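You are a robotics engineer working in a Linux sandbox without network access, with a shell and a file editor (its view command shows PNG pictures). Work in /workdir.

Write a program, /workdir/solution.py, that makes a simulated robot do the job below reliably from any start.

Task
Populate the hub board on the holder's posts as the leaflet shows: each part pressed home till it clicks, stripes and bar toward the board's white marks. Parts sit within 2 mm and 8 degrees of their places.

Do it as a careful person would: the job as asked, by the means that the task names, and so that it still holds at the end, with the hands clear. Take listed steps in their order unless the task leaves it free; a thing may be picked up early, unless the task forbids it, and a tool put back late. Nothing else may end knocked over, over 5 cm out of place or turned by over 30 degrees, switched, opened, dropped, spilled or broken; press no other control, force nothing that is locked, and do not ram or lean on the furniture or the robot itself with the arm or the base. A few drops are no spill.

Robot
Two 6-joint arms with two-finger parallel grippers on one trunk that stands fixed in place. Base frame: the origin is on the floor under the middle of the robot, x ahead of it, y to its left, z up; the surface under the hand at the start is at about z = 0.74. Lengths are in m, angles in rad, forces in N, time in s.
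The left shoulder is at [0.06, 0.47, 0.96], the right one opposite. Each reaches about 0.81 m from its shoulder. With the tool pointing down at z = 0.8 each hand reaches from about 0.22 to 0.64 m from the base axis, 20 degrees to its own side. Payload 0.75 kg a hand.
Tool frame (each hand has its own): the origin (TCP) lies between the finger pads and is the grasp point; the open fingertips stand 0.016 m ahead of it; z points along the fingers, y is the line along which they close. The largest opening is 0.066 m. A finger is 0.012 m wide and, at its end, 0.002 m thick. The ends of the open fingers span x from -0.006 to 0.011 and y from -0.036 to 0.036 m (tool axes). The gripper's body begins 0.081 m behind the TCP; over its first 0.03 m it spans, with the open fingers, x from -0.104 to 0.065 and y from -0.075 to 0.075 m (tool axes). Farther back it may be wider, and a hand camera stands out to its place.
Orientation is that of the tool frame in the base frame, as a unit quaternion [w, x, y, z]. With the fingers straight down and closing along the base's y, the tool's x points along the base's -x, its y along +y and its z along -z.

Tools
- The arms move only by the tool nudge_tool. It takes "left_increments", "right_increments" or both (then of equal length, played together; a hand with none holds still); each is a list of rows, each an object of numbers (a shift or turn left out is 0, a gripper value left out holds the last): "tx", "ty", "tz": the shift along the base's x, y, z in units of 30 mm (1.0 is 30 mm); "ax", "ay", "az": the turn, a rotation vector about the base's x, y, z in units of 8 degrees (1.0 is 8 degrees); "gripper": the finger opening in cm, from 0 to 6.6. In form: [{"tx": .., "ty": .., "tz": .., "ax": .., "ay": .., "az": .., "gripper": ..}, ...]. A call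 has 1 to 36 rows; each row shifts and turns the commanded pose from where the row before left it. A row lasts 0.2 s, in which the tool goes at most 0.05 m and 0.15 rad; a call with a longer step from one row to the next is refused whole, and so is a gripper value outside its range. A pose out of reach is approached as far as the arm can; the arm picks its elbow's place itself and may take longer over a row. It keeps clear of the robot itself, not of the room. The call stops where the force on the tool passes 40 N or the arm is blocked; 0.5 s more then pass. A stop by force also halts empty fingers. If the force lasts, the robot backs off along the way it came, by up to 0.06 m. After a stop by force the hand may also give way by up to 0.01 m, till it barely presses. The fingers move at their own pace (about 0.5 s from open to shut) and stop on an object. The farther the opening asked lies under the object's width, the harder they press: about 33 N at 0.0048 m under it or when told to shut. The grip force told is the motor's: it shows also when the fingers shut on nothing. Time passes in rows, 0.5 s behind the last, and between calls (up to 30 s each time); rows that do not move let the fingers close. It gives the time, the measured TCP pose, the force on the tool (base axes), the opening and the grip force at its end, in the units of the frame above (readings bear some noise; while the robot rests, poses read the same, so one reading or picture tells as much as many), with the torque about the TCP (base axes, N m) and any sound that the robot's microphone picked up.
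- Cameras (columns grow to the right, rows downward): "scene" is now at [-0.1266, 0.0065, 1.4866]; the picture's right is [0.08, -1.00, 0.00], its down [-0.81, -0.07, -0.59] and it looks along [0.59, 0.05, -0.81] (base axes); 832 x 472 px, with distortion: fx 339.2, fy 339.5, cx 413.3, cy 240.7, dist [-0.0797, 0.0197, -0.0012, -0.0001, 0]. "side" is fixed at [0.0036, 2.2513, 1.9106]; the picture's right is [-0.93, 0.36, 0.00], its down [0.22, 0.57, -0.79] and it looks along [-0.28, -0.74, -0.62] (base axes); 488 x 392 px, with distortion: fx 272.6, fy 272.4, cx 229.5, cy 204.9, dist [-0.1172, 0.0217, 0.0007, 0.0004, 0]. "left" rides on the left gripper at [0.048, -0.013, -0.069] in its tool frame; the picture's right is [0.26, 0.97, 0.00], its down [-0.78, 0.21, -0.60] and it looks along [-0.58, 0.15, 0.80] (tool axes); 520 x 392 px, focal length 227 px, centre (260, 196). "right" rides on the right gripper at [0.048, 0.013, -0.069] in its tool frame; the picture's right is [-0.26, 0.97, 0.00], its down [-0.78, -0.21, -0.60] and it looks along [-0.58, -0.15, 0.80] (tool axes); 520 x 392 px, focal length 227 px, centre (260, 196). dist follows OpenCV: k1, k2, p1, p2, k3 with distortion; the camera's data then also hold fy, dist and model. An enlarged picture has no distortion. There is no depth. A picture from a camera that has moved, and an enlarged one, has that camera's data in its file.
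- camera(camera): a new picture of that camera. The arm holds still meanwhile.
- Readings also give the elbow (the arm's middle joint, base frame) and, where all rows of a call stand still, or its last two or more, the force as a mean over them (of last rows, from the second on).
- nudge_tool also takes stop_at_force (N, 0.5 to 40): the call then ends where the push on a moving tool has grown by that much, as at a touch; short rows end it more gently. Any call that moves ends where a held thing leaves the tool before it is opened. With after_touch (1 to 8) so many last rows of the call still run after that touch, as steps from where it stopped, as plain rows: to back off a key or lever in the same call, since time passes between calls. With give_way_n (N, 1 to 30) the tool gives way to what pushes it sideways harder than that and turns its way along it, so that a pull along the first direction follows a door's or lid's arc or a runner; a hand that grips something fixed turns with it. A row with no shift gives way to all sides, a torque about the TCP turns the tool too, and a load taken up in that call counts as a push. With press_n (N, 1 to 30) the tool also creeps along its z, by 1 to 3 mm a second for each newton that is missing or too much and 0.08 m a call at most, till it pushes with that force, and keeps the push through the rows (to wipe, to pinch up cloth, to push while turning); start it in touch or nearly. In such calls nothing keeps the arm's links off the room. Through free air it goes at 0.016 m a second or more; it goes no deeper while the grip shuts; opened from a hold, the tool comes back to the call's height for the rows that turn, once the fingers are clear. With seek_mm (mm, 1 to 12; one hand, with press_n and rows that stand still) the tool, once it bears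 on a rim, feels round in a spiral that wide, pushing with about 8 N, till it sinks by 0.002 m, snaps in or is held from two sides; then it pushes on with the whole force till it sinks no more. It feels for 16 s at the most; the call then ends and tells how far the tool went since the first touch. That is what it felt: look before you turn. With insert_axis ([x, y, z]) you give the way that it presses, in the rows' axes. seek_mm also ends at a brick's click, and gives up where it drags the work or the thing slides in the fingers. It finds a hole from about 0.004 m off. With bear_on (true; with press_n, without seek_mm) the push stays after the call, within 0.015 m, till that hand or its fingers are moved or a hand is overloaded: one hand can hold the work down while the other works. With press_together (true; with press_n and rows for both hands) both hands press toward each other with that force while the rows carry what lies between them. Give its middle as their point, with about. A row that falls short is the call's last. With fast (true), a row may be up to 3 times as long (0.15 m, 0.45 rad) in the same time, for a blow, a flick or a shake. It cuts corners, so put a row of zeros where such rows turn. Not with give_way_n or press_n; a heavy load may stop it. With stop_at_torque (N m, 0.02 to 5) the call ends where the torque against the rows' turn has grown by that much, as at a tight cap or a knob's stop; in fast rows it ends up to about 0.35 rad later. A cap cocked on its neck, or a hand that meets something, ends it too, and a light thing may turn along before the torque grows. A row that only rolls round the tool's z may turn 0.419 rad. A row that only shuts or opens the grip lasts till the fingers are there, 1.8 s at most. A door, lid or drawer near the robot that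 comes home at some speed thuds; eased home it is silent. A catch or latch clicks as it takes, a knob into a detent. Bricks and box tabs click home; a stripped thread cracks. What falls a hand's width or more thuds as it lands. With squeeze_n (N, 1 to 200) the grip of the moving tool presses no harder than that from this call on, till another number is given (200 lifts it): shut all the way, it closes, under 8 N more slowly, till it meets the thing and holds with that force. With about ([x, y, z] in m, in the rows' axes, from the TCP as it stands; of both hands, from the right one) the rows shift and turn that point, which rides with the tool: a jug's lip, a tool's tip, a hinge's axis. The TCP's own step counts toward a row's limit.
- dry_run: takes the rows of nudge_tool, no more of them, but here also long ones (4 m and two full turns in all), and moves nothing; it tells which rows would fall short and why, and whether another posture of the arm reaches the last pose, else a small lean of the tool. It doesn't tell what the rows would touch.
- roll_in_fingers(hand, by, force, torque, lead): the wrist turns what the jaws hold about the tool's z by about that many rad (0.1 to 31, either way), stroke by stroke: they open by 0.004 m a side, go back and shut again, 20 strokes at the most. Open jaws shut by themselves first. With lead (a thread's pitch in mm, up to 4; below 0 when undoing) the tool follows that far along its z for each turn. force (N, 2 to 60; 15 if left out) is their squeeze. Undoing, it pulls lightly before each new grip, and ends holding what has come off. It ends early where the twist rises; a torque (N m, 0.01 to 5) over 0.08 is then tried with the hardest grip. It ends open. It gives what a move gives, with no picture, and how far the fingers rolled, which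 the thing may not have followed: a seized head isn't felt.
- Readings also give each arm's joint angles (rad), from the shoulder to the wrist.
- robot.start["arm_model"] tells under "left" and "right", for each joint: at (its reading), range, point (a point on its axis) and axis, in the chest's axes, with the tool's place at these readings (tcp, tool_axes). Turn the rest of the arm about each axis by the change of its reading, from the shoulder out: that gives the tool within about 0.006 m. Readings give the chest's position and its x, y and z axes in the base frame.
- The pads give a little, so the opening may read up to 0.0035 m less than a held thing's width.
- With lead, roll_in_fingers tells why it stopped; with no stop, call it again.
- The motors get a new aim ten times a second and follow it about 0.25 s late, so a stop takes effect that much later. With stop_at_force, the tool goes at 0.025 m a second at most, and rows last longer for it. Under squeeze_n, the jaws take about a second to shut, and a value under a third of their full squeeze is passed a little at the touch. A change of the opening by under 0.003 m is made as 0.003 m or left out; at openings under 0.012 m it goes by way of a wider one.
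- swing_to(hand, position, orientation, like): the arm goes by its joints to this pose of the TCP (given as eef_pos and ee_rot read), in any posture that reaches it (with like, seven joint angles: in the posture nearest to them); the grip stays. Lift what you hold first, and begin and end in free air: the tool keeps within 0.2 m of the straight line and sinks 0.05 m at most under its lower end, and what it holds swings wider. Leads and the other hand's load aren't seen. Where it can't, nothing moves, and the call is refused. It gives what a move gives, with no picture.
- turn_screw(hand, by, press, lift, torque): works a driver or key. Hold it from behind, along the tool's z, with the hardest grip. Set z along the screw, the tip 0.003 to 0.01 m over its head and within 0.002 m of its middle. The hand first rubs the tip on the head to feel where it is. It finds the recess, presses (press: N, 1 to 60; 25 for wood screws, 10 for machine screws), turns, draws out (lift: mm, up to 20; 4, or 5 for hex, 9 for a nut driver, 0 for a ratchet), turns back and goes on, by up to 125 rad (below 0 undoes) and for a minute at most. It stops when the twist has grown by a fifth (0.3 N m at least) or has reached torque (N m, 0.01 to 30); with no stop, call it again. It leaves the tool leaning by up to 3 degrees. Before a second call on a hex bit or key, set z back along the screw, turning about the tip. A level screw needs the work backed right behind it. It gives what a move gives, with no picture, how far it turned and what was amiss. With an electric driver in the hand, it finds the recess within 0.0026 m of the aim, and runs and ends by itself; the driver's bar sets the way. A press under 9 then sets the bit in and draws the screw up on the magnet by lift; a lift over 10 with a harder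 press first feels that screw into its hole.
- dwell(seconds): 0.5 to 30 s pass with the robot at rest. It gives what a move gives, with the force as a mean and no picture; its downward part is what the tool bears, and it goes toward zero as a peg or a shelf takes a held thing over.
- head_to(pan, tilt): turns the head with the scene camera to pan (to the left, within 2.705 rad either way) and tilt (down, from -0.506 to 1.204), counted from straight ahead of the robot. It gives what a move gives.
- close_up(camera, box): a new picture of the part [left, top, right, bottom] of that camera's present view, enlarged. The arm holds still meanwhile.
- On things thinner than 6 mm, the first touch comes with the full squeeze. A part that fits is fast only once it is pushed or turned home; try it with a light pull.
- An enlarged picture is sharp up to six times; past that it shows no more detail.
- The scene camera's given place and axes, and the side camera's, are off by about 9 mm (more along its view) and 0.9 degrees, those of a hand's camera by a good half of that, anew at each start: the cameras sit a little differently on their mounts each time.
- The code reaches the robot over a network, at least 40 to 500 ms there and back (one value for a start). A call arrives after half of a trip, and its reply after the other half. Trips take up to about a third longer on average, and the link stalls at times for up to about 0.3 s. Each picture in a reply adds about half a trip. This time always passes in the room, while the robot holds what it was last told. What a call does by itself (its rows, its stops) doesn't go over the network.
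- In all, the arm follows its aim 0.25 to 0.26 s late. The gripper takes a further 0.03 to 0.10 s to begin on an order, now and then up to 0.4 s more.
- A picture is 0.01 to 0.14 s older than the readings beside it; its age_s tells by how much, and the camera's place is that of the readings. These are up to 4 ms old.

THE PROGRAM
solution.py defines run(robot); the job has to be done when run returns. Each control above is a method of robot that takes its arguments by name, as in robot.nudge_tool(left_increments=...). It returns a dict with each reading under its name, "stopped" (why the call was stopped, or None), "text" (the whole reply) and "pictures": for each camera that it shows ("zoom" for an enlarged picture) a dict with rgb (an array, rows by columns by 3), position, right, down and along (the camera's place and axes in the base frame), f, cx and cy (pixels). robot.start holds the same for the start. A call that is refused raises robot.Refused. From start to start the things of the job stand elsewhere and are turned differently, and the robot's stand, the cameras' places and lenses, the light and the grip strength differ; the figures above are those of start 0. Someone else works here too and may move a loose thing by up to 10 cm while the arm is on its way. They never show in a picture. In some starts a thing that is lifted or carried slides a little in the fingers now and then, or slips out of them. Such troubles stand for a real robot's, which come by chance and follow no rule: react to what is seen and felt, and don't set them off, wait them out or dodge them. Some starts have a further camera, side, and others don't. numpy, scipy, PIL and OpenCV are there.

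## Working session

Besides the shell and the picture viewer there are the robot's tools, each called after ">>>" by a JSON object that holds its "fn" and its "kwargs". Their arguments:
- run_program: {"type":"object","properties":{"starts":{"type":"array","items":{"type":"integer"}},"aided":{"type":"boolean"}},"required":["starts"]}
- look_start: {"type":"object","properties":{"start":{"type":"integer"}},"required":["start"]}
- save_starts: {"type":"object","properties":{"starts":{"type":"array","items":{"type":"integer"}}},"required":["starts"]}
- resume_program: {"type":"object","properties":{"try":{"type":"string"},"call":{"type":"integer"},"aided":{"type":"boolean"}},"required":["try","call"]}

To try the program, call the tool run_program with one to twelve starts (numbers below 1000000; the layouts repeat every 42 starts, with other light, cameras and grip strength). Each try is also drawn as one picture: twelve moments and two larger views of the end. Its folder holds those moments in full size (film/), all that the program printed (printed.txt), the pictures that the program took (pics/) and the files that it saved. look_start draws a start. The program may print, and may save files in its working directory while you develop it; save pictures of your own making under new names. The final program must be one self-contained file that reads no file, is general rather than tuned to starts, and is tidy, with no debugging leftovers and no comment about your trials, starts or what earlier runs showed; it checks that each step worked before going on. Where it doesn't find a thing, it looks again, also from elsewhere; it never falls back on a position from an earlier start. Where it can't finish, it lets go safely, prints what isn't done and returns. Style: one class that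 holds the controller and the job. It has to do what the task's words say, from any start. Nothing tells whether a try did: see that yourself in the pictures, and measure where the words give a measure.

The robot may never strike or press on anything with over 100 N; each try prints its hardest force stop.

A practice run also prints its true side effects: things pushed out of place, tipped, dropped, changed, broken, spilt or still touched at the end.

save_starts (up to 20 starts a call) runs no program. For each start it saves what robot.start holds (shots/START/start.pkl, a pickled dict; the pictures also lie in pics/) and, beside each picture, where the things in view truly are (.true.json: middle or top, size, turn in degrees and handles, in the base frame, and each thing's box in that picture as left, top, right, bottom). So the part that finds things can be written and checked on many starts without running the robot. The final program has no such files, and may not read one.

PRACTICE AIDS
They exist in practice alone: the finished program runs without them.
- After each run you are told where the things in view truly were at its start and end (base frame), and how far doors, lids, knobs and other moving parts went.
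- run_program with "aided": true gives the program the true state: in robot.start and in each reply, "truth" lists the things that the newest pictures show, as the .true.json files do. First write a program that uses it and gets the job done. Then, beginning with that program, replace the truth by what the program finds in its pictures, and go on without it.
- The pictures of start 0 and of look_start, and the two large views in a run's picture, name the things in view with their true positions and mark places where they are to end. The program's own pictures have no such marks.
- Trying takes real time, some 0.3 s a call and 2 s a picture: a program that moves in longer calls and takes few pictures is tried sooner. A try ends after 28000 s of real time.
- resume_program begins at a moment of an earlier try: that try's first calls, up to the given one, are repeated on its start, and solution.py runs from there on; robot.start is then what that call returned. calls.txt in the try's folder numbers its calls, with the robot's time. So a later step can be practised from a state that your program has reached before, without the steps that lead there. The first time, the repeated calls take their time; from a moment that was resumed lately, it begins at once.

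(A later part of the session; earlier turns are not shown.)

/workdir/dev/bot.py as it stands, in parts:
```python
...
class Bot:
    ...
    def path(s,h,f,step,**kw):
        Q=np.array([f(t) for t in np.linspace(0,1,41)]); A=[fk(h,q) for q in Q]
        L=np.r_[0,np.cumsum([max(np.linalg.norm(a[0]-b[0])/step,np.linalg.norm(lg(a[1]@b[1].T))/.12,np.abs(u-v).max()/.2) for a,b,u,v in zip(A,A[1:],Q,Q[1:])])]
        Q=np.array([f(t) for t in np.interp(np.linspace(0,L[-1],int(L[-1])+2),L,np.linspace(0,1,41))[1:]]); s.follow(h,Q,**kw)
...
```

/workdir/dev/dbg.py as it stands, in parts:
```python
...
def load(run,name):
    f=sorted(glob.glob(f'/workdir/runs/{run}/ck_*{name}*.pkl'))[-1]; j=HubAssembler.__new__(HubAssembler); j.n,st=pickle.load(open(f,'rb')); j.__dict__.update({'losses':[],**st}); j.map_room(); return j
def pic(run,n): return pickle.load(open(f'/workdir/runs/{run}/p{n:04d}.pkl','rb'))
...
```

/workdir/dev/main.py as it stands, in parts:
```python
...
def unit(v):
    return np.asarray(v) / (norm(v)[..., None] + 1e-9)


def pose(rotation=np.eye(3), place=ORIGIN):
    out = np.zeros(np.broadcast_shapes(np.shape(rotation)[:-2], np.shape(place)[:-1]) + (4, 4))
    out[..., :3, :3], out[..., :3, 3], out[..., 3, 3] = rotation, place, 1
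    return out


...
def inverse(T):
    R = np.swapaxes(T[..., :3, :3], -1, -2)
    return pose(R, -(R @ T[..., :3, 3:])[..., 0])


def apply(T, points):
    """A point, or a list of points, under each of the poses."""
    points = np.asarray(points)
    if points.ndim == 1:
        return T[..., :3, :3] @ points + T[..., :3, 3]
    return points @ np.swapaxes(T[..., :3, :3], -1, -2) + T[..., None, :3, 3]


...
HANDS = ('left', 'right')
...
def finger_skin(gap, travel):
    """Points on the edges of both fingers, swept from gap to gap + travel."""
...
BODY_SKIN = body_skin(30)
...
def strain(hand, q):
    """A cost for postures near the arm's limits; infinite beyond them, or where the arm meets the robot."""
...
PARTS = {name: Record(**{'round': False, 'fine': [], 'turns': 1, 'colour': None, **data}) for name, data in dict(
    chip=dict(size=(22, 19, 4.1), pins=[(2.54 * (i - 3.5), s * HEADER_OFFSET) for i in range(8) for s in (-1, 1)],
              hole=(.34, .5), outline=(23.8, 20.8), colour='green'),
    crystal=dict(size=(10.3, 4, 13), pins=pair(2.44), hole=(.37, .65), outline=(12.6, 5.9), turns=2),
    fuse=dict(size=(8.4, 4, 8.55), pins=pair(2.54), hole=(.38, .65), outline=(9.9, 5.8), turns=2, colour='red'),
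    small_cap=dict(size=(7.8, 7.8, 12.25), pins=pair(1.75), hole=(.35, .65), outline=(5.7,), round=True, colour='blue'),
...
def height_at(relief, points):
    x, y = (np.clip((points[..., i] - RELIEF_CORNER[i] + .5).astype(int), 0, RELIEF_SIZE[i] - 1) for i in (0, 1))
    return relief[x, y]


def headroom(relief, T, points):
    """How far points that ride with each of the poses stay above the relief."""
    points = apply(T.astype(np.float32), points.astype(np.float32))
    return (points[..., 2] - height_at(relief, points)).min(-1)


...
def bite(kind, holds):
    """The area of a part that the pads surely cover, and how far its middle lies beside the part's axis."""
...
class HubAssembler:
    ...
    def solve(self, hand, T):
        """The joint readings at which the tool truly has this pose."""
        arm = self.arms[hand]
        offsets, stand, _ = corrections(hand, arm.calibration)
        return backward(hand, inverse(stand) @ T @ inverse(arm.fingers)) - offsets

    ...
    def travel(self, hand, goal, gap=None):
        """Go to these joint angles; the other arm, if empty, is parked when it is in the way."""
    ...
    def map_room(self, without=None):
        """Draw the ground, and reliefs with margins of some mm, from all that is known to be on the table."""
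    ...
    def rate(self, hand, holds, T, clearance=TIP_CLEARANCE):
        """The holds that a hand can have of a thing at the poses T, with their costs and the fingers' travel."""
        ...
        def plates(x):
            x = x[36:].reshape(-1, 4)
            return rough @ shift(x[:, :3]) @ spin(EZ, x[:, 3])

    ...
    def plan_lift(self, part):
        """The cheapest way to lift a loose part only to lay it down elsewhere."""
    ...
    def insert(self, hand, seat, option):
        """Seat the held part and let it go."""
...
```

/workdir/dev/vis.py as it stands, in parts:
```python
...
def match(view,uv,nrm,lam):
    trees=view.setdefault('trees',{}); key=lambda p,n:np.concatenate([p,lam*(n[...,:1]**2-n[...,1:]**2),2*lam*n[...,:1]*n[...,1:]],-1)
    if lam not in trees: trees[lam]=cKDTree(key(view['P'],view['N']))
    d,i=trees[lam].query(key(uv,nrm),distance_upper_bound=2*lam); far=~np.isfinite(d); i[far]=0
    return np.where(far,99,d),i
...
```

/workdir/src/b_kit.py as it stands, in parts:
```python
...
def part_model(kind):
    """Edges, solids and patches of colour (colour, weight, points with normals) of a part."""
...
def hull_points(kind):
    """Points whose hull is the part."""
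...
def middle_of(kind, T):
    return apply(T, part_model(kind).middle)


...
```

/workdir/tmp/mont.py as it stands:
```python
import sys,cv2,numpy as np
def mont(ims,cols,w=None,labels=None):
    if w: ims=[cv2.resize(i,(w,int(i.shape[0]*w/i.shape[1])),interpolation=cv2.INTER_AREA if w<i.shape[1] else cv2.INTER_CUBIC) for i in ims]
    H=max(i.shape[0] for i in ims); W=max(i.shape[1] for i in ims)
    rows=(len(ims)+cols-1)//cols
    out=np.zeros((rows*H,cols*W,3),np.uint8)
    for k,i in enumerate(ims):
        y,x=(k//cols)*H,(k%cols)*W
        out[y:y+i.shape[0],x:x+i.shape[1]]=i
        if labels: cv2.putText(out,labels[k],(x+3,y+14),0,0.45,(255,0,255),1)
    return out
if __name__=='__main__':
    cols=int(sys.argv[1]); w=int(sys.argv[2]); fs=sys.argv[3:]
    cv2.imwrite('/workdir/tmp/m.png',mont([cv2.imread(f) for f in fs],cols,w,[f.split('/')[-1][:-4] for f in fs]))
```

```bash
cd /workdir; cat > tmp/sum.sh <<'E'
#!/bin/sh
grep "STAGE\|PICK\|HANDOVER\|INSERT\|PUT\|TROUBLE\|GIVE UP\|END\|Error" runs/$1/log.txt | sed "s/STAGE/\n@/; s/ bite.*//; s/ travel.*//; s/HANDOVER from/HO/; s/ at \[.*//; s/INSERT \([lr]\)[a-z]* ([^)]*)/INS \1/; s/ own / o/; s/ cost / c/; s/ tilt / t/; s/ offer.*//; s/left/l/; s/right/r/; s/TROUBLE/!!/; s/\. \+/ /g; s/\.\]/]/; s/[{}']//g" | awk '{k=$0; sub(/^[0-9]+ t[0-9]+ /,"",k); sub(/ c[0-9].*/,"",k); if(k==p||k==pp){c++} else {if(c) printf " x%d;", c; c=0; if($0~/^@/) printf "\n%s ::", substr($0,1,50); else {sub(/ t[0-9]+ /," ",$0); printf " %s;", substr($0,1,85)}}; pp=p; p=k} END{print ""}'
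E
chmod +x tmp/sum.sh; tmp/sum.sh 040_start31 | head -14; tmp/sum.sh 040_start7
```

```text
 x1;
@ calibrate chip: 1, crystal: 1, fuse: 4, small_ca :: x1;
@ survey chip: 1, crystal: 1, fuse: 4, small_cap:  :: x1;
@ bring_near usb: 1 :: x1;
@ mount_board usb: 1 :: x1;
@ survey usb: 1 :: x1;
@ bring_near  :: x1;
@ (chip, 0, 40)  :: 197 PICK r chip [519 -42 755] c11.3 o1.3  t40 hz -0.77 w 22 9.0; 210 PUT r; 220 PICK l chip [356 118 755] c3.0 o1.9  t30 hz -0.87 w 22 9.0; 230 INS l c4.1 t25 q3 0.94; 254 ;
@ (crystal, 0, 16)  :: 254 PICK l crystal [493 232 752] c12.7 o2.7  t4 hz -0.00 w 10.3 6.0; 270 PUT l; 279 PICK r crystal [357 12 752] c8.7 o4.0  t0 hz -0.00 w 10.3 9.0; 290 HO r c2.2; 307 INS l c1.6 t42 q3 1.17; 334 ;
@ (fuse, 42, -23)  :: 334 PICK r fuse [ 333 -130 742] c10.0 o4.2  t0 hz -0.00 w 8.4 9.0; 345 HO r c2.4; 361 !! the r arm fell short: out of reach; 397 GIVE UP advance ((fuse, 42, -23),) the r arm fell short: out of reach; 397 PUT l; 398 !! the r arm fell short: out of reach; 407 GIVE UP stand_clear () the r arm fell short: out of reach; 407 ;
@ (fuse, 14, -23)  :: 407 PUT l; 408 !! the r arm fell short: out of reach; x1; 430 PICK l fuse [372 126 754] c4.8 o2.8  t50 hz -0.77 w 4.0 9.0; 441 INS l c3.3 t40 q3 1.37; 479 ;
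@ (fuse, -14, -23)  :: 479 PICK l fuse [391 43 752] c12.5 o2.5  t4 hz -0.00 w 8.4 9.0; 492 PUT l; 504 PICK r fuse [355 13 752] c10.6 o4.8  t0 hz -0.00 w 8.4 9.0; 516 HO r c3.2; 530 !! the r arm fell short: out of reach; 558 PUT l; 570 PICK l fuse [412 -41 762] c4.8 o2.8  t50 hz -0.77 w 4.0 9.0; 583 GIVE UP advance ((fuse, -14, -23),) a step took too many tries; 583 PUT l; 593 ;
@ (fuse, -42, -23)  :: 593 PICK l fuse [410 -50 762] c4.6 o2.6  t50 hz -0.77 w 4.0 9.0; 604 INS l c3.3 t44 q3 1.52; 619 ;
@ (small_cap, 42, -4)  :: 619 PICK l small_cap [352 166 754] c11.5 o1.5  t0 hz -0.00 w 7.9 9.0; 632 PUT l; 643 PICK r small_cap [356 14 754] c9.8 o3.3  t0 hz -0.00 w 7.9 9.0; 660 HO r c4.1; 676 INS l c1.8 t33 q3 1.06; 693 ;
 x1;
@ calibrate chip: 1, crystal: 1, fuse: 4, small_ca :: x1;
@ survey chip: 1, crystal: 1, fuse: 4, small_cap:  :: x1;
@ bring_near  :: x1;
@ mount_board  :: x1;
@ survey  :: x1;
@ bring_near  :: x1;
@ (chip, 0, 40)  :: 218 PICK r chip [ 322 -231 755] c4.8 o2.9  t10 hz -0.98 w 19 9.0; 232 INS r c2.6 t10 q3 1.02; 275 ;
@ (crystal, 0, 16)  :: 275 !! no crystal is within reach; x13; 275 GIVE UP advance ((crystal, 0, 16),) no crystal is within reach; 278 ;
@ (fuse, -42, -23)  :: 278 PICK r fuse [ 296 -115 754] c8.2 o7.1  t50 hz -0.77 w 8.4 9.0; 287 !! the r fingers missed; 292 PICK r fuse [ 482 -378 742] c10.5 o4.2  t0 hz -0.00 w 8.4 9.0; 306 HO r c3.1; 322 PUT l; 332 PICK r fuse [365 15 762] c4.7 o2.6  t50 hz -0.77 w 4.0 9.0; 341 !! the r fingers missed; 364 PICK l fuse [371 17 764] c3.6 o2.1  t50 hz -0.77 w 4.0 9.0; 374 INS l c3.6 t27 q3 0.85; 436 ;
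@ (fuse, -14, -23)  :: 436 PICK r fuse [ 296 -115 752] c11.6 o4.2  t0 hz -0.00 w 8.4 9.0; 449 HO r c8.5; 463 INS l c4.8 t39 q3 0.84; 484 ;
@ (fuse, 14, -23)  :: 484 PICK r fuse [329 -66 752] c12.3 o2.3  t3 hz -0.00 w 8.4 9.0; 500 PUT r; 512 PICK r fuse [376 71 762] c6.3 o5.2  t50 hz -0.77 w 8.4 9.0; 523 !! the r fingers missed; x2; 546 PICK l fuse [376 70 760] c10.0 o4.2  t0 hz -0.00 w 8.4 9.0; 559 HO l c4.4; 578 INS r c3.0 t21 q3 1.55; 631 ;
@ (fuse, 42, -23)  :: 631 PICK l fuse [409 122 744] c13.4 o7.2  t10 hz 0.17 w 4.0 3.0; 640 HO l c4.1; 657 PUT r; 666 PICK r fuse [345 -71 752] c12.0 o2.0  t0 hz -0.00 w 8.4 9.0; x1; 685 PICK r fuse [348 -51 752] c12.0 o2.0  t0 hz -0.00 w 8.4 9.0; x1; 706 PICK r fuse [350 -67 752] c12.0 o2.0  t0 hz -0.00 w 8.4 9.0; x1; 727 PICK l fuse [373 4 760] c11.3 o3.8  t0 hz -0.00 w 8.4 9.0; 749 HO l c3.8; 766 INS r c0.9 t19 q3 1.60; 819 ;
@ (small_cap, -42, -4)  :: 819 PICK r small_cap [ 322 -145 754] c7.5 o6.3  t50 hz -0.77 w 7.9 9.0; 832 INS r c3.0 t41 q3 1.64; 864 ;
@ (small_cap, -14, -4)  :: 864 PICK r small_cap [ 357 -147 754] c8.5 o7.3  t50 hz -0.77 w 7.9 9.0; 873 PUT r; 882 PICK r small_cap [376 6 761] c6.9 o5.7  t50 hz -0.77 w 7.9 9.0; x1; 901 PICK r small_cap [369 61 761] c6.9 o5.7  t50 hz -0.77 w 7.9 9.0; 911 INS r c1.6 t41 q3 1.19; 944 ;
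@ (small_cap, 14, -4)  :: 944 PICK r small_cap [ 337 -108 754] c11.5 o1.5  t0 hz -0.00 w 7.9 9.0; 955 PUT r; 964 PICK l small_cap [357 6 761] c9.5 o2.6  t0 hz -0.00 w 7.9 9.0; 975 HO l c4.1; 993 INS r c1.4 t32 q3 1.54; 1013 !! a small_cap does not go into its holes; 1015 PUT r; 1025 PICK r small_cap [374 76 763] c6.2 o5.7  t50 hz -0.77 w 7.9 9.0; 1035 INS r c3.4 t43 q3 1.75; 1062 !! the held small_cap is not made out; x1; 1097 !! a small_cap does not go into its holes; 1098 PUT r; 1108 PICK l small_cap [383 69 761] c11.7 o1.7  t0 hz -0.00 w 7.9 9.0; 1123 PUT l; 1133 PICK l small_cap [367 77 763] c8.6 o2.7  t10 hz 0.17 w 7.9 9.0; 1145 HO l c3.9; 1159 GIVE UP advance ((small_cap, 14, -4),) a step took too many tries; 1159 PUT r; 1173 ;
@ (small_cap, 42, -4)  :: 1173 PICK r small_cap [366 70 761] c6.9 o5.7  t50 hz -0.77 w 7.9 9.0; 1182 INS r c1.7 t42 q3 1.59; 1201 ;
@ (large_cap, -30, 17)  :: 1201 PICK r large_cap [ 584 -116 756] c14.3 o4.3 rough t30 hz 0.08 w 26.0 9.0; 1216 !! the r hand does not get to its place; 1229 PICK r large_cap [ 583 -116 756] c14.4 o4.4 rough t30 hz -0.06 w 26.0 9.0; 1237 PUT r; 1248 PICK r large_cap [366 8 764] c3.7 o1.5  t40 hz -0.64 w 12.3 9.0; 1258 INS r c2.3 t50 q3 1.72; 1274 ;
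@ (coil, 30, 17)  :: 1274 PICK r coil [ 440 -257 761] c0.7 o0.7  t0 hz -1.00 w 12 9.0; 1282 INS r c0.5 t1 q3 1.12; 1369 ;
@ (host, -37, 41)  :: 1369 PICK l host [271 45 746] c15.4 o5.4 rough t10 hz -0.16 w 16.0 6.0; 1376 PUT l; 1385 PICK l host [367 68 764] c4.5 o0.6  t0 hz -0.00 w 10.8 9.0; 1394 HO l c1.5; 1409 INS r c0.7 t31 q3 1.15; 1432 ;
@ (jack, 37, 41)  :: 1432 PICK r jack [565 -71 755] c14.7 o4.7 rough t30 hz -0.01 w 20.0 6.0; 1440 PUT r; 1449 PICK r jack [359 -65 755] c3.1 o1.5  t50 hz -0.77 w 10.0 9.0; 1467 INS r c1.7 t32 q3 1.45; 1484 ;
@ (usb, -42, -42)  :: 1484 PICK l usb [278 68 751] c4.4 o0.8  t31 hz 0.87 w 6.2 9.0; 1494 HO l c1.7; 1510 INS r c1.3 t10 q3 1.22; 1535 ;
@ (usb, -14, -42)  :: 1535 PICK l usb [437 90 753] c5.1 o1.5  t0 hz -0.00 w 14.25 9.0; 1547 HO l c0.9; 1563 INS r c0.5 t20 q3 1.51; 1587 ;
@ (usb, 14, -42)  :: 1587 PICK r usb [ 485 -253 753] c7.2 o1.1  t0 hz -0.00 w 14.25 9.0; 1598 HO r c3.4; 1615 INS l c2.8 t50 q3 0.92; 1640 !! the board is not where it was; x1; 1684 ;
@ (usb, 42, -42)  :: 1684 PICK r usb [ 298 -356 743] c10.9 o0.9  t10 hz -0.17 w 14.25 9.0; 1695 PUT r; 1705 PICK l usb [374 5 761] c5.4 o1.8  t0 hz -0.00 w 14.25 9.0; 1716 HO l c1.0; 1730 INS r c0.6 t9 q3 1.54; 1767 END 16;
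```

```bash
cd /workdir; awk '$1>=278 && $1<=364 || $1>=500 && $1<=546 || $1>=631 && $1<=740' runs/040_start7/log.txt | grep -v "CK real\|STAGE" | cut -c1-200 | sed 's/  */ /g'
```

```text
278 t654 PICK right fuse [ 296. -115. 754.] cost 8.2 own 7.1 tilt 50 hz -0.77 w 8.4 9.0 bite [5.41 0.77]
280 t664 last fit 0.77
283 t670 settle r 1.3 -0.3,1.0,0.7 -0.7,0.1,0.2
284 t672 settle r 0.9 0.7,0.5,0.1
287 t677 closed gap 17.9 for 8.4 err [-29.06 -2.81 -23.83] [ 0.02 -0. -0.01]
287 t677 TROUBLE the right fingers missed
292 t684 examine [ 297. -119. 754.] fuse [ 296.3 -115.3 752. ] [0. 1. 0.] beside 0.02 fuse:53/0.76 large_cap:21/0.31 crystal:9/0.36
292 t684 PICK right fuse [ 482. -378. 742.] cost 10.5 own 4.2 tilt 0 hz -0.00 w 8.4 9.0 bite [6.07 0.92]
295 t704 last fit 0.72
299 t712 settle r 1.3 -1.5,0.3,-0.6 -1.8,-0.2,-1.1 -0.5,0.5,-0.2
303 t722 settle r 0.9 -1.5,0.2,-1.0 1.2,-0.4,0.5 0.0,-0.8,0.7 0.5,-0.3,0.6
304 t723 closed gap 7.4 for 8.4 err [-0.21 0.23 -1.66] [0. 0. 0.]
306 t725 hold r fuse True views 1 share 0.64 len 58 d [ 1.11 0.17 -2.32] rot [0.03 0.01 0.02] mid [ 8.75 0.17 14.38] gap 7.4 bite [4.86 0.66]
306 t725 HANDOVER from right cost 3.1 offer 2.8 at [363. -12. 804.] w 4.0
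313 t739 hold r fuse True views 2 share 0.62 len 96 d [-0.46 -0.22 0.77] rot [-0.1 -0.03 -0.04] mid [ 8.28 -0.05 15.15] gap 7.4 bite [4.48 0.97]
313 t739 last fit 0.62
315 t743 settle l 1.3 -0.5,-0.1,-0.3
318 t749 settle l 0.9 1.3,-0.3,-1.2 -0.6,1.7,1.9 -0.8,-0.1,-0.4
319 t750 closed gap 3.2 for 4.0 err [ 0.44 -0.92 0.69] [ 0. -0. -0.01]
322 t754 hold l fuse True views 1 share 0.58 len 52 d [ 0.82 0.13 -1.24] rot [-0.02 0.34 -0.03] mid [ 9.87 0.11 15.83] gap 3.2 bite [22.95 0.93]
322 t754 PUT left
325 t789 settle l 1.5 0.5,-0.5,0.1
332 t800 examine [367. 14. 762.] fuse [365.3 14.6 761.9] [-1. -0. 0.] beside 0.04 fuse:45/0.72
332 t800 PICK right fuse [365. 15. 762.] cost 4.7 own 2.6 tilt 50 hz -0.77 w 4.0 9.0 bite [17.82 1.98]
335 t816 last fit 0.65
337 t820 settle r 1.3 -0.2,-0.6,0.1
338 t822 settle r 0.9 -0.8,-0.0,-0.1
341 t826 closed gap 14.0 for 4.0 err [-27.74 1.11 -23.26] [-0.02 -0.02 0. ]
341 t826 TROUBLE the right fingers missed
349 t846 examine [425. -61. 773.] None crystal:11/0.39 usb:9/0.34 crystal:7/0.34
355 t873 examine [413. -61. 773.] None large_cap:8/0.35 crystal:7/0.35 large_cap:7/0.17
360 t895 examine [405. -38. 773.] None large_cap:25/0.24 jack:4/0.27 crystal:3/0.29
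364 t914 examine [369. 16. 762.] fuse [370.6 17.1 764.1] [ 1. -0. -0.] beside 0.05 fuse:29/0.72 large_cap:14/0.14 crystal:10/0.39
364 t914 PICK left fuse [371. 17. 764.] cost 3.6 own 2.1 tilt 50 hz -0.77 w 4.0 9.0 bite [17.54 1.95]
500 t1191 hold r fuse True views 1 share 0.64 len 63 d [-1.15 -0.54 1.01] rot [ 0.07 -0.55 -0.01] mid [ 4.44 -0.55 16.53] gap 7.4 bite [17.67 0.61]
500 t1191 PUT right
505 t1220 settle r 1.5 -0.3,2.3,1.0 0.0,1.9,1.3 1.0,-0.0,2.0 0.7,-0.6,-0.8
512 t1232 examine [375. 70. 760.] fuse [376.2 70.6 762.2] [-0. 1. 0.] beside 0.10 fuse:50/0.73
512 t1232 PICK right fuse [376. 71. 762.] cost 6.3 own 5.2 tilt 50 hz -0.77 w 8.4 9.0 bite [5.41 0.77]
514 t1242 last fit 0.79
519 t1252 settle r 1.3 -1.0,1.3,1.0 -1.3,1.0,0.0 -1.1,-0.3,1.4 -0.2,0.6,-0.0
520 t1253 settle r 0.9 -0.1,-0.0,-0.3
523 t1258 closed gap 17.9 for 8.4 err [-26.03 0.88 -21.45] [-0. 0. -0.]
523 t1258 TROUBLE the right fingers missed
532 t1276 examine [374. 70. 762.] fuse [376.2 70.5 761.8] [-0. 1. 0.] beside 0.10 fuse:41/0.79 crystal:14/0.43 large_cap:5/0.17
532 t1276 PICK right fuse [376. 71. 762.] cost 6.6 own 5.6 tilt 50 hz -0.77 w 8.4 9.0 bite [5.41 0.77]
534 t1285 last fit 0.80
536 t1288 settle r 1.3 0.2,-0.9,-0.6
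538 t1293 settle r 0.9 0.5,1.4,0.6 0.3,0.0,-0.3
541 t1298 closed gap 17.9 for 8.4 err [-25.8 0.01 -22.09] [-0. -0. -0.]
541 t1298 TROUBLE the right fingers missed
546 t1304 examine [375. 69. 762.] fuse [376.3 70.2 759.7] [-0. 1. 0.] beside 0.08 fuse:51/0.74 large_cap:21/0.18 crystal:8/0.36
546 t1304 PICK left fuse [376. 70. 760.] cost 10.0 own 4.2 tilt 0 hz -0.00 w 8.4 9.0 bite [6.07 0.92]
631 t1461 inserted True 4
631 t1461 PICK left fuse [409. 122. 744.] cost 13.4 own 7.2 tilt 10 hz 0.17 w 4.0 3.0 bite [9.13 3.47]
634 t1473 last fit 0.78
636 t1477 settle l 1.3 -0.2,-0.1,-0.0
637 t1479 settle l 0.9 -0.2,-0.2,-0.3
638 t1480 closed gap 3.2 for 4.0 err [-0.28 0.34 0.4 ] [ 0. 0. -0.]
640 t1482 hold l fuse True views 1 share 0.63 len 41 d [ 0.21 -0.17 -0.42] rot [0.01 0.04 0.02] mid [ 6.23 -0.17 17.08] gap 3.2 bite [15.01 3.17]
640 t1482 HANDOVER from left cost 4.1 offer 3.8 at [376. 56. 807.] w 4.0
647 t1496 hold l fuse True views 2 share 0.61 len 85 d [-1.19 0.55 1.96] rot [-0. -0.16 -0.05] mid [ 5.04 0.38 19.04] gap 3.2 bite [1.75 3.61]
647 t1496 last fit 0.61
650 t1502 settle r 1.3 1.4,0.3,0.2 0.7,-0.3,0.4
653 t1508 settle r 0.9 0.8,1.1,0.2 -0.1,0.1,0.9 -0.3,-0.0,-0.2
654 t1510 closed gap 3.2 for 4.0 err [-0.31 -0.58 0.57] [ 0. -0. -0.]
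657 t1514 hold r fuse True views 1 share 0.62 len 27 d [-1.94 0.2 -0.09] rot [0. 0.15 0.05] mid [-2.15 0.19 17.58] gap 3.2 bite [12.13 3.02]
657 t1514 PUT right
659 t1522 settle r 1.5 -0.4,0.4,0.2
666 t1534 examine [351. -66. 757.] fuse [344.9 -71.4 752. ] [0. 1. 0.] beside 0.03 fuse:53/0.73
666 t1534 PICK right fuse [345. -71. 752.] cost 12.0 own 2.0 tilt 0 hz -0.00 w 8.4 9.0 bite [15.16 1.07]
668 t1543 last fit 0.72
670 t1547 settle r 1.3 0.1,-1.0,-0.4
673 t1554 settle r 0.9 -0.5,-0.2,0.8 -0.5,1.5,-0.0 -0.3,0.0,0.7
674 t1555 closed gap 7.4 for 8.4 err [1.5 0.56 0.61] [ 0. 0.01 -0. ]
676 t1557 hold r fuse True views 1 share 0.60 len 53 d [-0. -0.02 -0.57] rot [-0.05 -0.06 0.02] mid [-0.06 -0.03 14.12] gap 7.4 bite [24.35 0.53]
676 t1557 PUT right
678 t1579 settle r 1.5 0.9,0.3,0.1
685 t1591 examine [351. -50. 752.] fuse [348.1 -50.5 752. ] [0. 1. 0.] beside 0.02 fuse:48/0.68
685 t1591 PICK right fuse [348. -51. 752.] cost 12.0 own 2.0 tilt 0 hz -0.00 w 8.4 9.0 bite [15.16 1.07]
687 t1597 last fit 0.73
690 t1603 settle r 1.3 -1.1,-0.6,-1.0 0.6,0.6,-0.1
693 t1610 settle r 0.9 -0.6,-0.0,1.7 0.7,1.3,0.1 -0.3,-0.4,0.4
694 t1611 closed gap 7.4 for 8.4 err [ 0.54 -0.67 -0.29] [0.01 0. 0. ]
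696 t1613 hold r fuse True views 1 share 0.70 len 45 d [ 0.73 0.12 -1.38] rot [ 0.01 -0.02 0.04] mid [ 1.62 0.12 14.24] gap 7.4 bite [26.9 0.51]
696 t1613 PUT right
699 t1635 settle r 1.5 -0.0,0.7,-1.5 0.2,-0.9,0.5
706 t1648 examine [351. -66. 752.] fuse [350.5 -67.3 752. ] [ 0. -1. 0.] beside 0.03 fuse:47/0.70
706 t1648 PICK right fuse [350. -67. 752.] cost 12.0 own 2.0 tilt 0 hz -0.00 w 8.4 9.0 bite [12.34 1.24]
708 t1653 last fit 0.71
710 t1657 settle r 1.3 0.6,-0.8,0.1
715 t1669 settle r 0.9 -1.1,0.8,0.4 0.3,-0.4,-0.7 0.1,-0.4,-0.9 0.5,-0.6,-0.8 0.5,0.8,0.6
716 t1671 closed gap 7.4 for 8.4 err [ 0.7 -0.32 -0.3 ] [0. 0. 0.]
718 t1673 hold r fuse True views 1 share 0.65 len 46 d [ 0.64 0.12 -0.58] rot [0.03 0.04 0.05] mid [ 1.37 0.12 15.38] gap 7.4 bite [18.51 1. ]
718 t1673 PUT right
720 t1694 settle r 1.5 0.0,-0.1,0.8
727 t1706 examine [375. 6. 760.] fuse [372.6 4.1 759.7] [-0. -1. 0.] beside 0.01 fuse:49/0.71
727 t1706 PICK left fuse [373. 4. 760.] cost 11.3 own 3.8 tilt 0 hz -0.00 w 8.4 9.0 bite [9.19 0.92]
730 t1717 last fit 0.69
740 t1738 settle l 1.3 0.4,2.1,-2.8 -0.5,-1.8,1.2 -1.4,-1.0,1.0 0.4,0.9,-1.2 0.0,2.4,-2.4 -0.4,-2.6,1.1 -0.1,0.6,2.1 1.2,-0.1,-1.8 -1.4,0.4,-0.1
```

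```bash
cd /workdir; cat > tmp/v8.py <<'E'
import sys,re; sys.path.insert(0,'/workdir/dev')
from dbg import *
R=[]
for s in (7,0,10,31,2,24,33,11):
  run='040_start%d'%s; j=load(run,'survey'); out=[]
  L=[l for l in open(f'/workdir/runs/{run}/log.txt') if ' examine ' in l and ' None ' not in l]
  ns=sorted(int(g[-8:-4]) for g in glob.glob(f'/workdir/runs/{run}/p[0-9]*.pkl'))
  for l in L:
    m=re.match(r'(\d+) t\d+ examine \[[^\]]*\] (\w+) \[([^\]]*)\] \[([^\]]*)\]',l); n=int(m[1]); kind=m[2]; mid=np.array(m[3].split(),float); up=np.array(m[4].split(),float)
    h=-(hull_points(kind)-part_model(kind).middle)@unit(up); cl=mid[2]-h.max()-height_at(j.ground,mid)
    if abs(cl)>1.2 and (np.abs(up).max()>.995 or PARTS[kind].round and abs(up[2])<.03):
        P=[pic(run,k) for k in [k for k in ns if k<=n][-2:]]; d=[unit(p.camera[:3,3]-mid) for p in P]
        out.append('%d %s %s cl %.1f %s ang %.0f'%(n,kind,mid[:2].round(),cl,''.join(p.hand[0] for p in P),np.degrees(np.arccos(d[0]@d[1]))))
  print(run,len(L),'; '.join(out))
E
python tmp/v8.py
```

```text
040_start7 40 80 fuse [ 296. -115.] cl 1.9 rr ang 51; 119 coil [ 440. -257.] cl -6.1 rr ang 49; 364 fuse [371.  17.] cl 2.2 rr ang 49; 512 fuse [376.  71.] cl 2.5 rl ang 49; 532 fuse [376.  70.] cl 2.1 ll ang 52; 1025 small_cap [374.  76.] cl 1.8 rl ang 73; 1133 small_cap [368.  77.] cl 1.8 ll ang 60
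040_start0 29 
040_start10 36 
040_start31 39 904 small_cap [418. -53.] cl 1.7 rr ang 48
040_start2 19 286 chip [372. -20.] cl -2.4 rr ang 47
040_start24 22 105 fuse [ 380. -208.] cl 2.5 rr ang 50; 133 fuse [417. 190.] cl -2.3 ll ang 47; 264 chip [400. -54.] cl -1.9 rr ang 46
040_start33 40 119 small_cap [648. 148.] cl -10.5 ll ang 71; 155 chip [ 448. -109.] cl -4.7 lr ang 46
040_start11 32 78 fuse [393.  17.] cl 1.9 ll ang 54; 90 fuse [327.  64.] cl 1.5 ll ang 47
```

```bash
cd /workdir; cat > tmp/v9.py <<'E'
import sys,re; sys.path.insert(0,'/workdir/dev')
from dbg import *
def why(j,part):
    j.map_room(part)
    for hand in HANDS:
        for f in(picking_holds,rough_holds):
            h=f(part.kind,part.pose); T=part.pose@inverse(h.hold); q=j.solve(hand,T); s=strain(hand,q)
            ok=s<np.inf; fr=np.array([headroom(j.reliefs[0],T[i:i+1],finger_skin(h.width[i]-1,4.))[0] if ok[i] else -99 for i in range(len(T))])
            br=headroom(j.reliefs[12],T,BODY_SKIN); b3=headroom(j.reliefs[3],T,BODY_SKIN)
            print('  ',hand,f.__name__,len(T),'reach',ok.sum(),'fingers',(fr>.85).sum(),'body',(ok&(br>2)).sum(),'both',((fr>.85)&(br>2)).sum(),'both3',((fr>.85)&(b3>2)).sum(),'best finger room w body',fr[br>2].max(initial=-99).round(1),'rated',j.rate(hand,h,part.pose).cost.min(initial=np.inf))
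for s in (7,0,10,31,2,24,33,11):
  run='040_start%d'%s; f=sorted(glob.glob(f'/workdir/runs/{run}/ck_*survey*'))[0]; j=load(run,f.split('ck_')[1][:4]+'_survey'); j.setbacks=0
  for part in j.loose:
    c=j.plan_lift(part).cost
    if c>19: print(run,part.kind,middle_of(part.kind,part.pose),apply(inverse(j.plates['mat']),middle_of(part.kind,part.pose)),part.pose[2,:3],'axis',part.pose[:3,2],c); c>25 and why(j,part)
E
python tmp/v9.py
```

```text
040_start7 crystal [600.91 -37.63 742.  ] [-67.94 162.99  -8.  ] [ 0. -1. -0.] axis [ 0.15  0.99 -0.  ] inf
   left picking_holds 2662 reach 0 fingers 0 body 0 both 0 both3 0 best finger room w body -99 rated inf
   left rough_holds 892 reach 0 fingers 0 body 0 both 0 both3 0 best finger room w body -99 rated inf
   right picking_holds 2662 reach 0 fingers 0 body 0 both 0 both3 0 best finger room w body -99 rated inf
   right rough_holds 892 reach 41 fingers 0 body 1 both 0 both3 0 best finger room w body -4.3 rated inf
040_start0 fuse [610.52 180.36 742.  ] [-188.85  168.34   -8.  ] [ 0. -1. -0.] axis [-0.18 -0.98 -0.  ] 19.658218352593998
040_start10 jack [685.8  124.82 744.8 ] [-81.24 201.06  -5.2 ] [-1. -0.  0.] axis [-0.7   0.72  0.  ] inf
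   left picking_holds 3464 reach 577 fingers 192 body 0 both 0 both3 0 best finger room w body -99.0 rated inf
   left rough_holds 5720 reach 211 fingers 181 body 0 both 0 both3 9 best finger room w body -99.0 rated inf
   right picking_holds 3464 reach 0 fingers 0 body 0 both 0 both3 0 best finger room w body -99 rated inf
   right rough_holds 5720 reach 0 fingers 0 body 0 both 0 both3 0 best finger room w body -99 rated inf
040_start10 fuse [605.57  28.96 752.  ] [ 14.99 121.28   2.  ] [ 0. -1.  0.] axis [ 0.64 -0.77  0.  ] 19.05192204886064
040_start10 small_cap [600.54 -31.29 753.75] [ 75.26 116.53   3.75] [ 1. -0.  0.] axis [0.15 0.99 0.  ] 19.27106865894005
040_start2 fuse [627.26 105.32 742.  ] [ -5.5  185.63  -8.  ] [ 0. -1. -0.] axis [-0.88 -0.48 -0.  ] 20.45299783425999
040_start24 crystal [614.94   3.22 752.  ] [  1.51 126.14   2.  ] [ 0. -1. -0.] axis [-0.69  0.73 -0.  ] 22.9210778921905
040_start33 small_cap [648.37 148.43 743.21] [-105.76  148.77   -6.79] [1. 0. 0.] axis [ 0.85 -0.52  0.  ] inf
   left picking_holds 2096 reach 253 fingers 0 body 81 both 0 both3 0 best finger room w body -9.6 rated inf
   left rough_holds 1172 reach 124 fingers 0 body 21 both 0 both3 0 best finger room w body -9.5 rated inf
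   right picking_holds 2096 reach 0 fingers 0 body 0 both 0 both3 0 best finger room w body -99 rated inf
   right rough_holds 1172 reach 0 fingers 0 body 0 both 0 both3 0 best finger room w body -99 rated inf
040_start33 jack [665.56  69.76 744.8 ] [-27.09 165.97  -5.2 ] [-1. -0.  0.] axis [-0.95  0.31  0.  ] inf
   left picking_holds 3464 reach 394 fingers 12 body 0 both 0 both3 0 best finger room w body -99.0 rated inf
   left rough_holds 5720 reach 163 fingers 1 body 3 both 0 both3 0 best finger room w body -1.5 rated inf
   right picking_holds 3464 reach 0 fingers 0 body 0 both 0 both3 0 best finger room w body -99 rated inf
   right rough_holds 5720 reach 0 fingers 0 body 0 both 0 both3 0 best finger room w body -99 rated inf
040_start33 crystal [615.72  14.62 752.  ] [ 28.05 116.14   2.  ] [ 0. -1. -0.] axis [-0.01 -1.   -0.  ] 22.272103345715834
```

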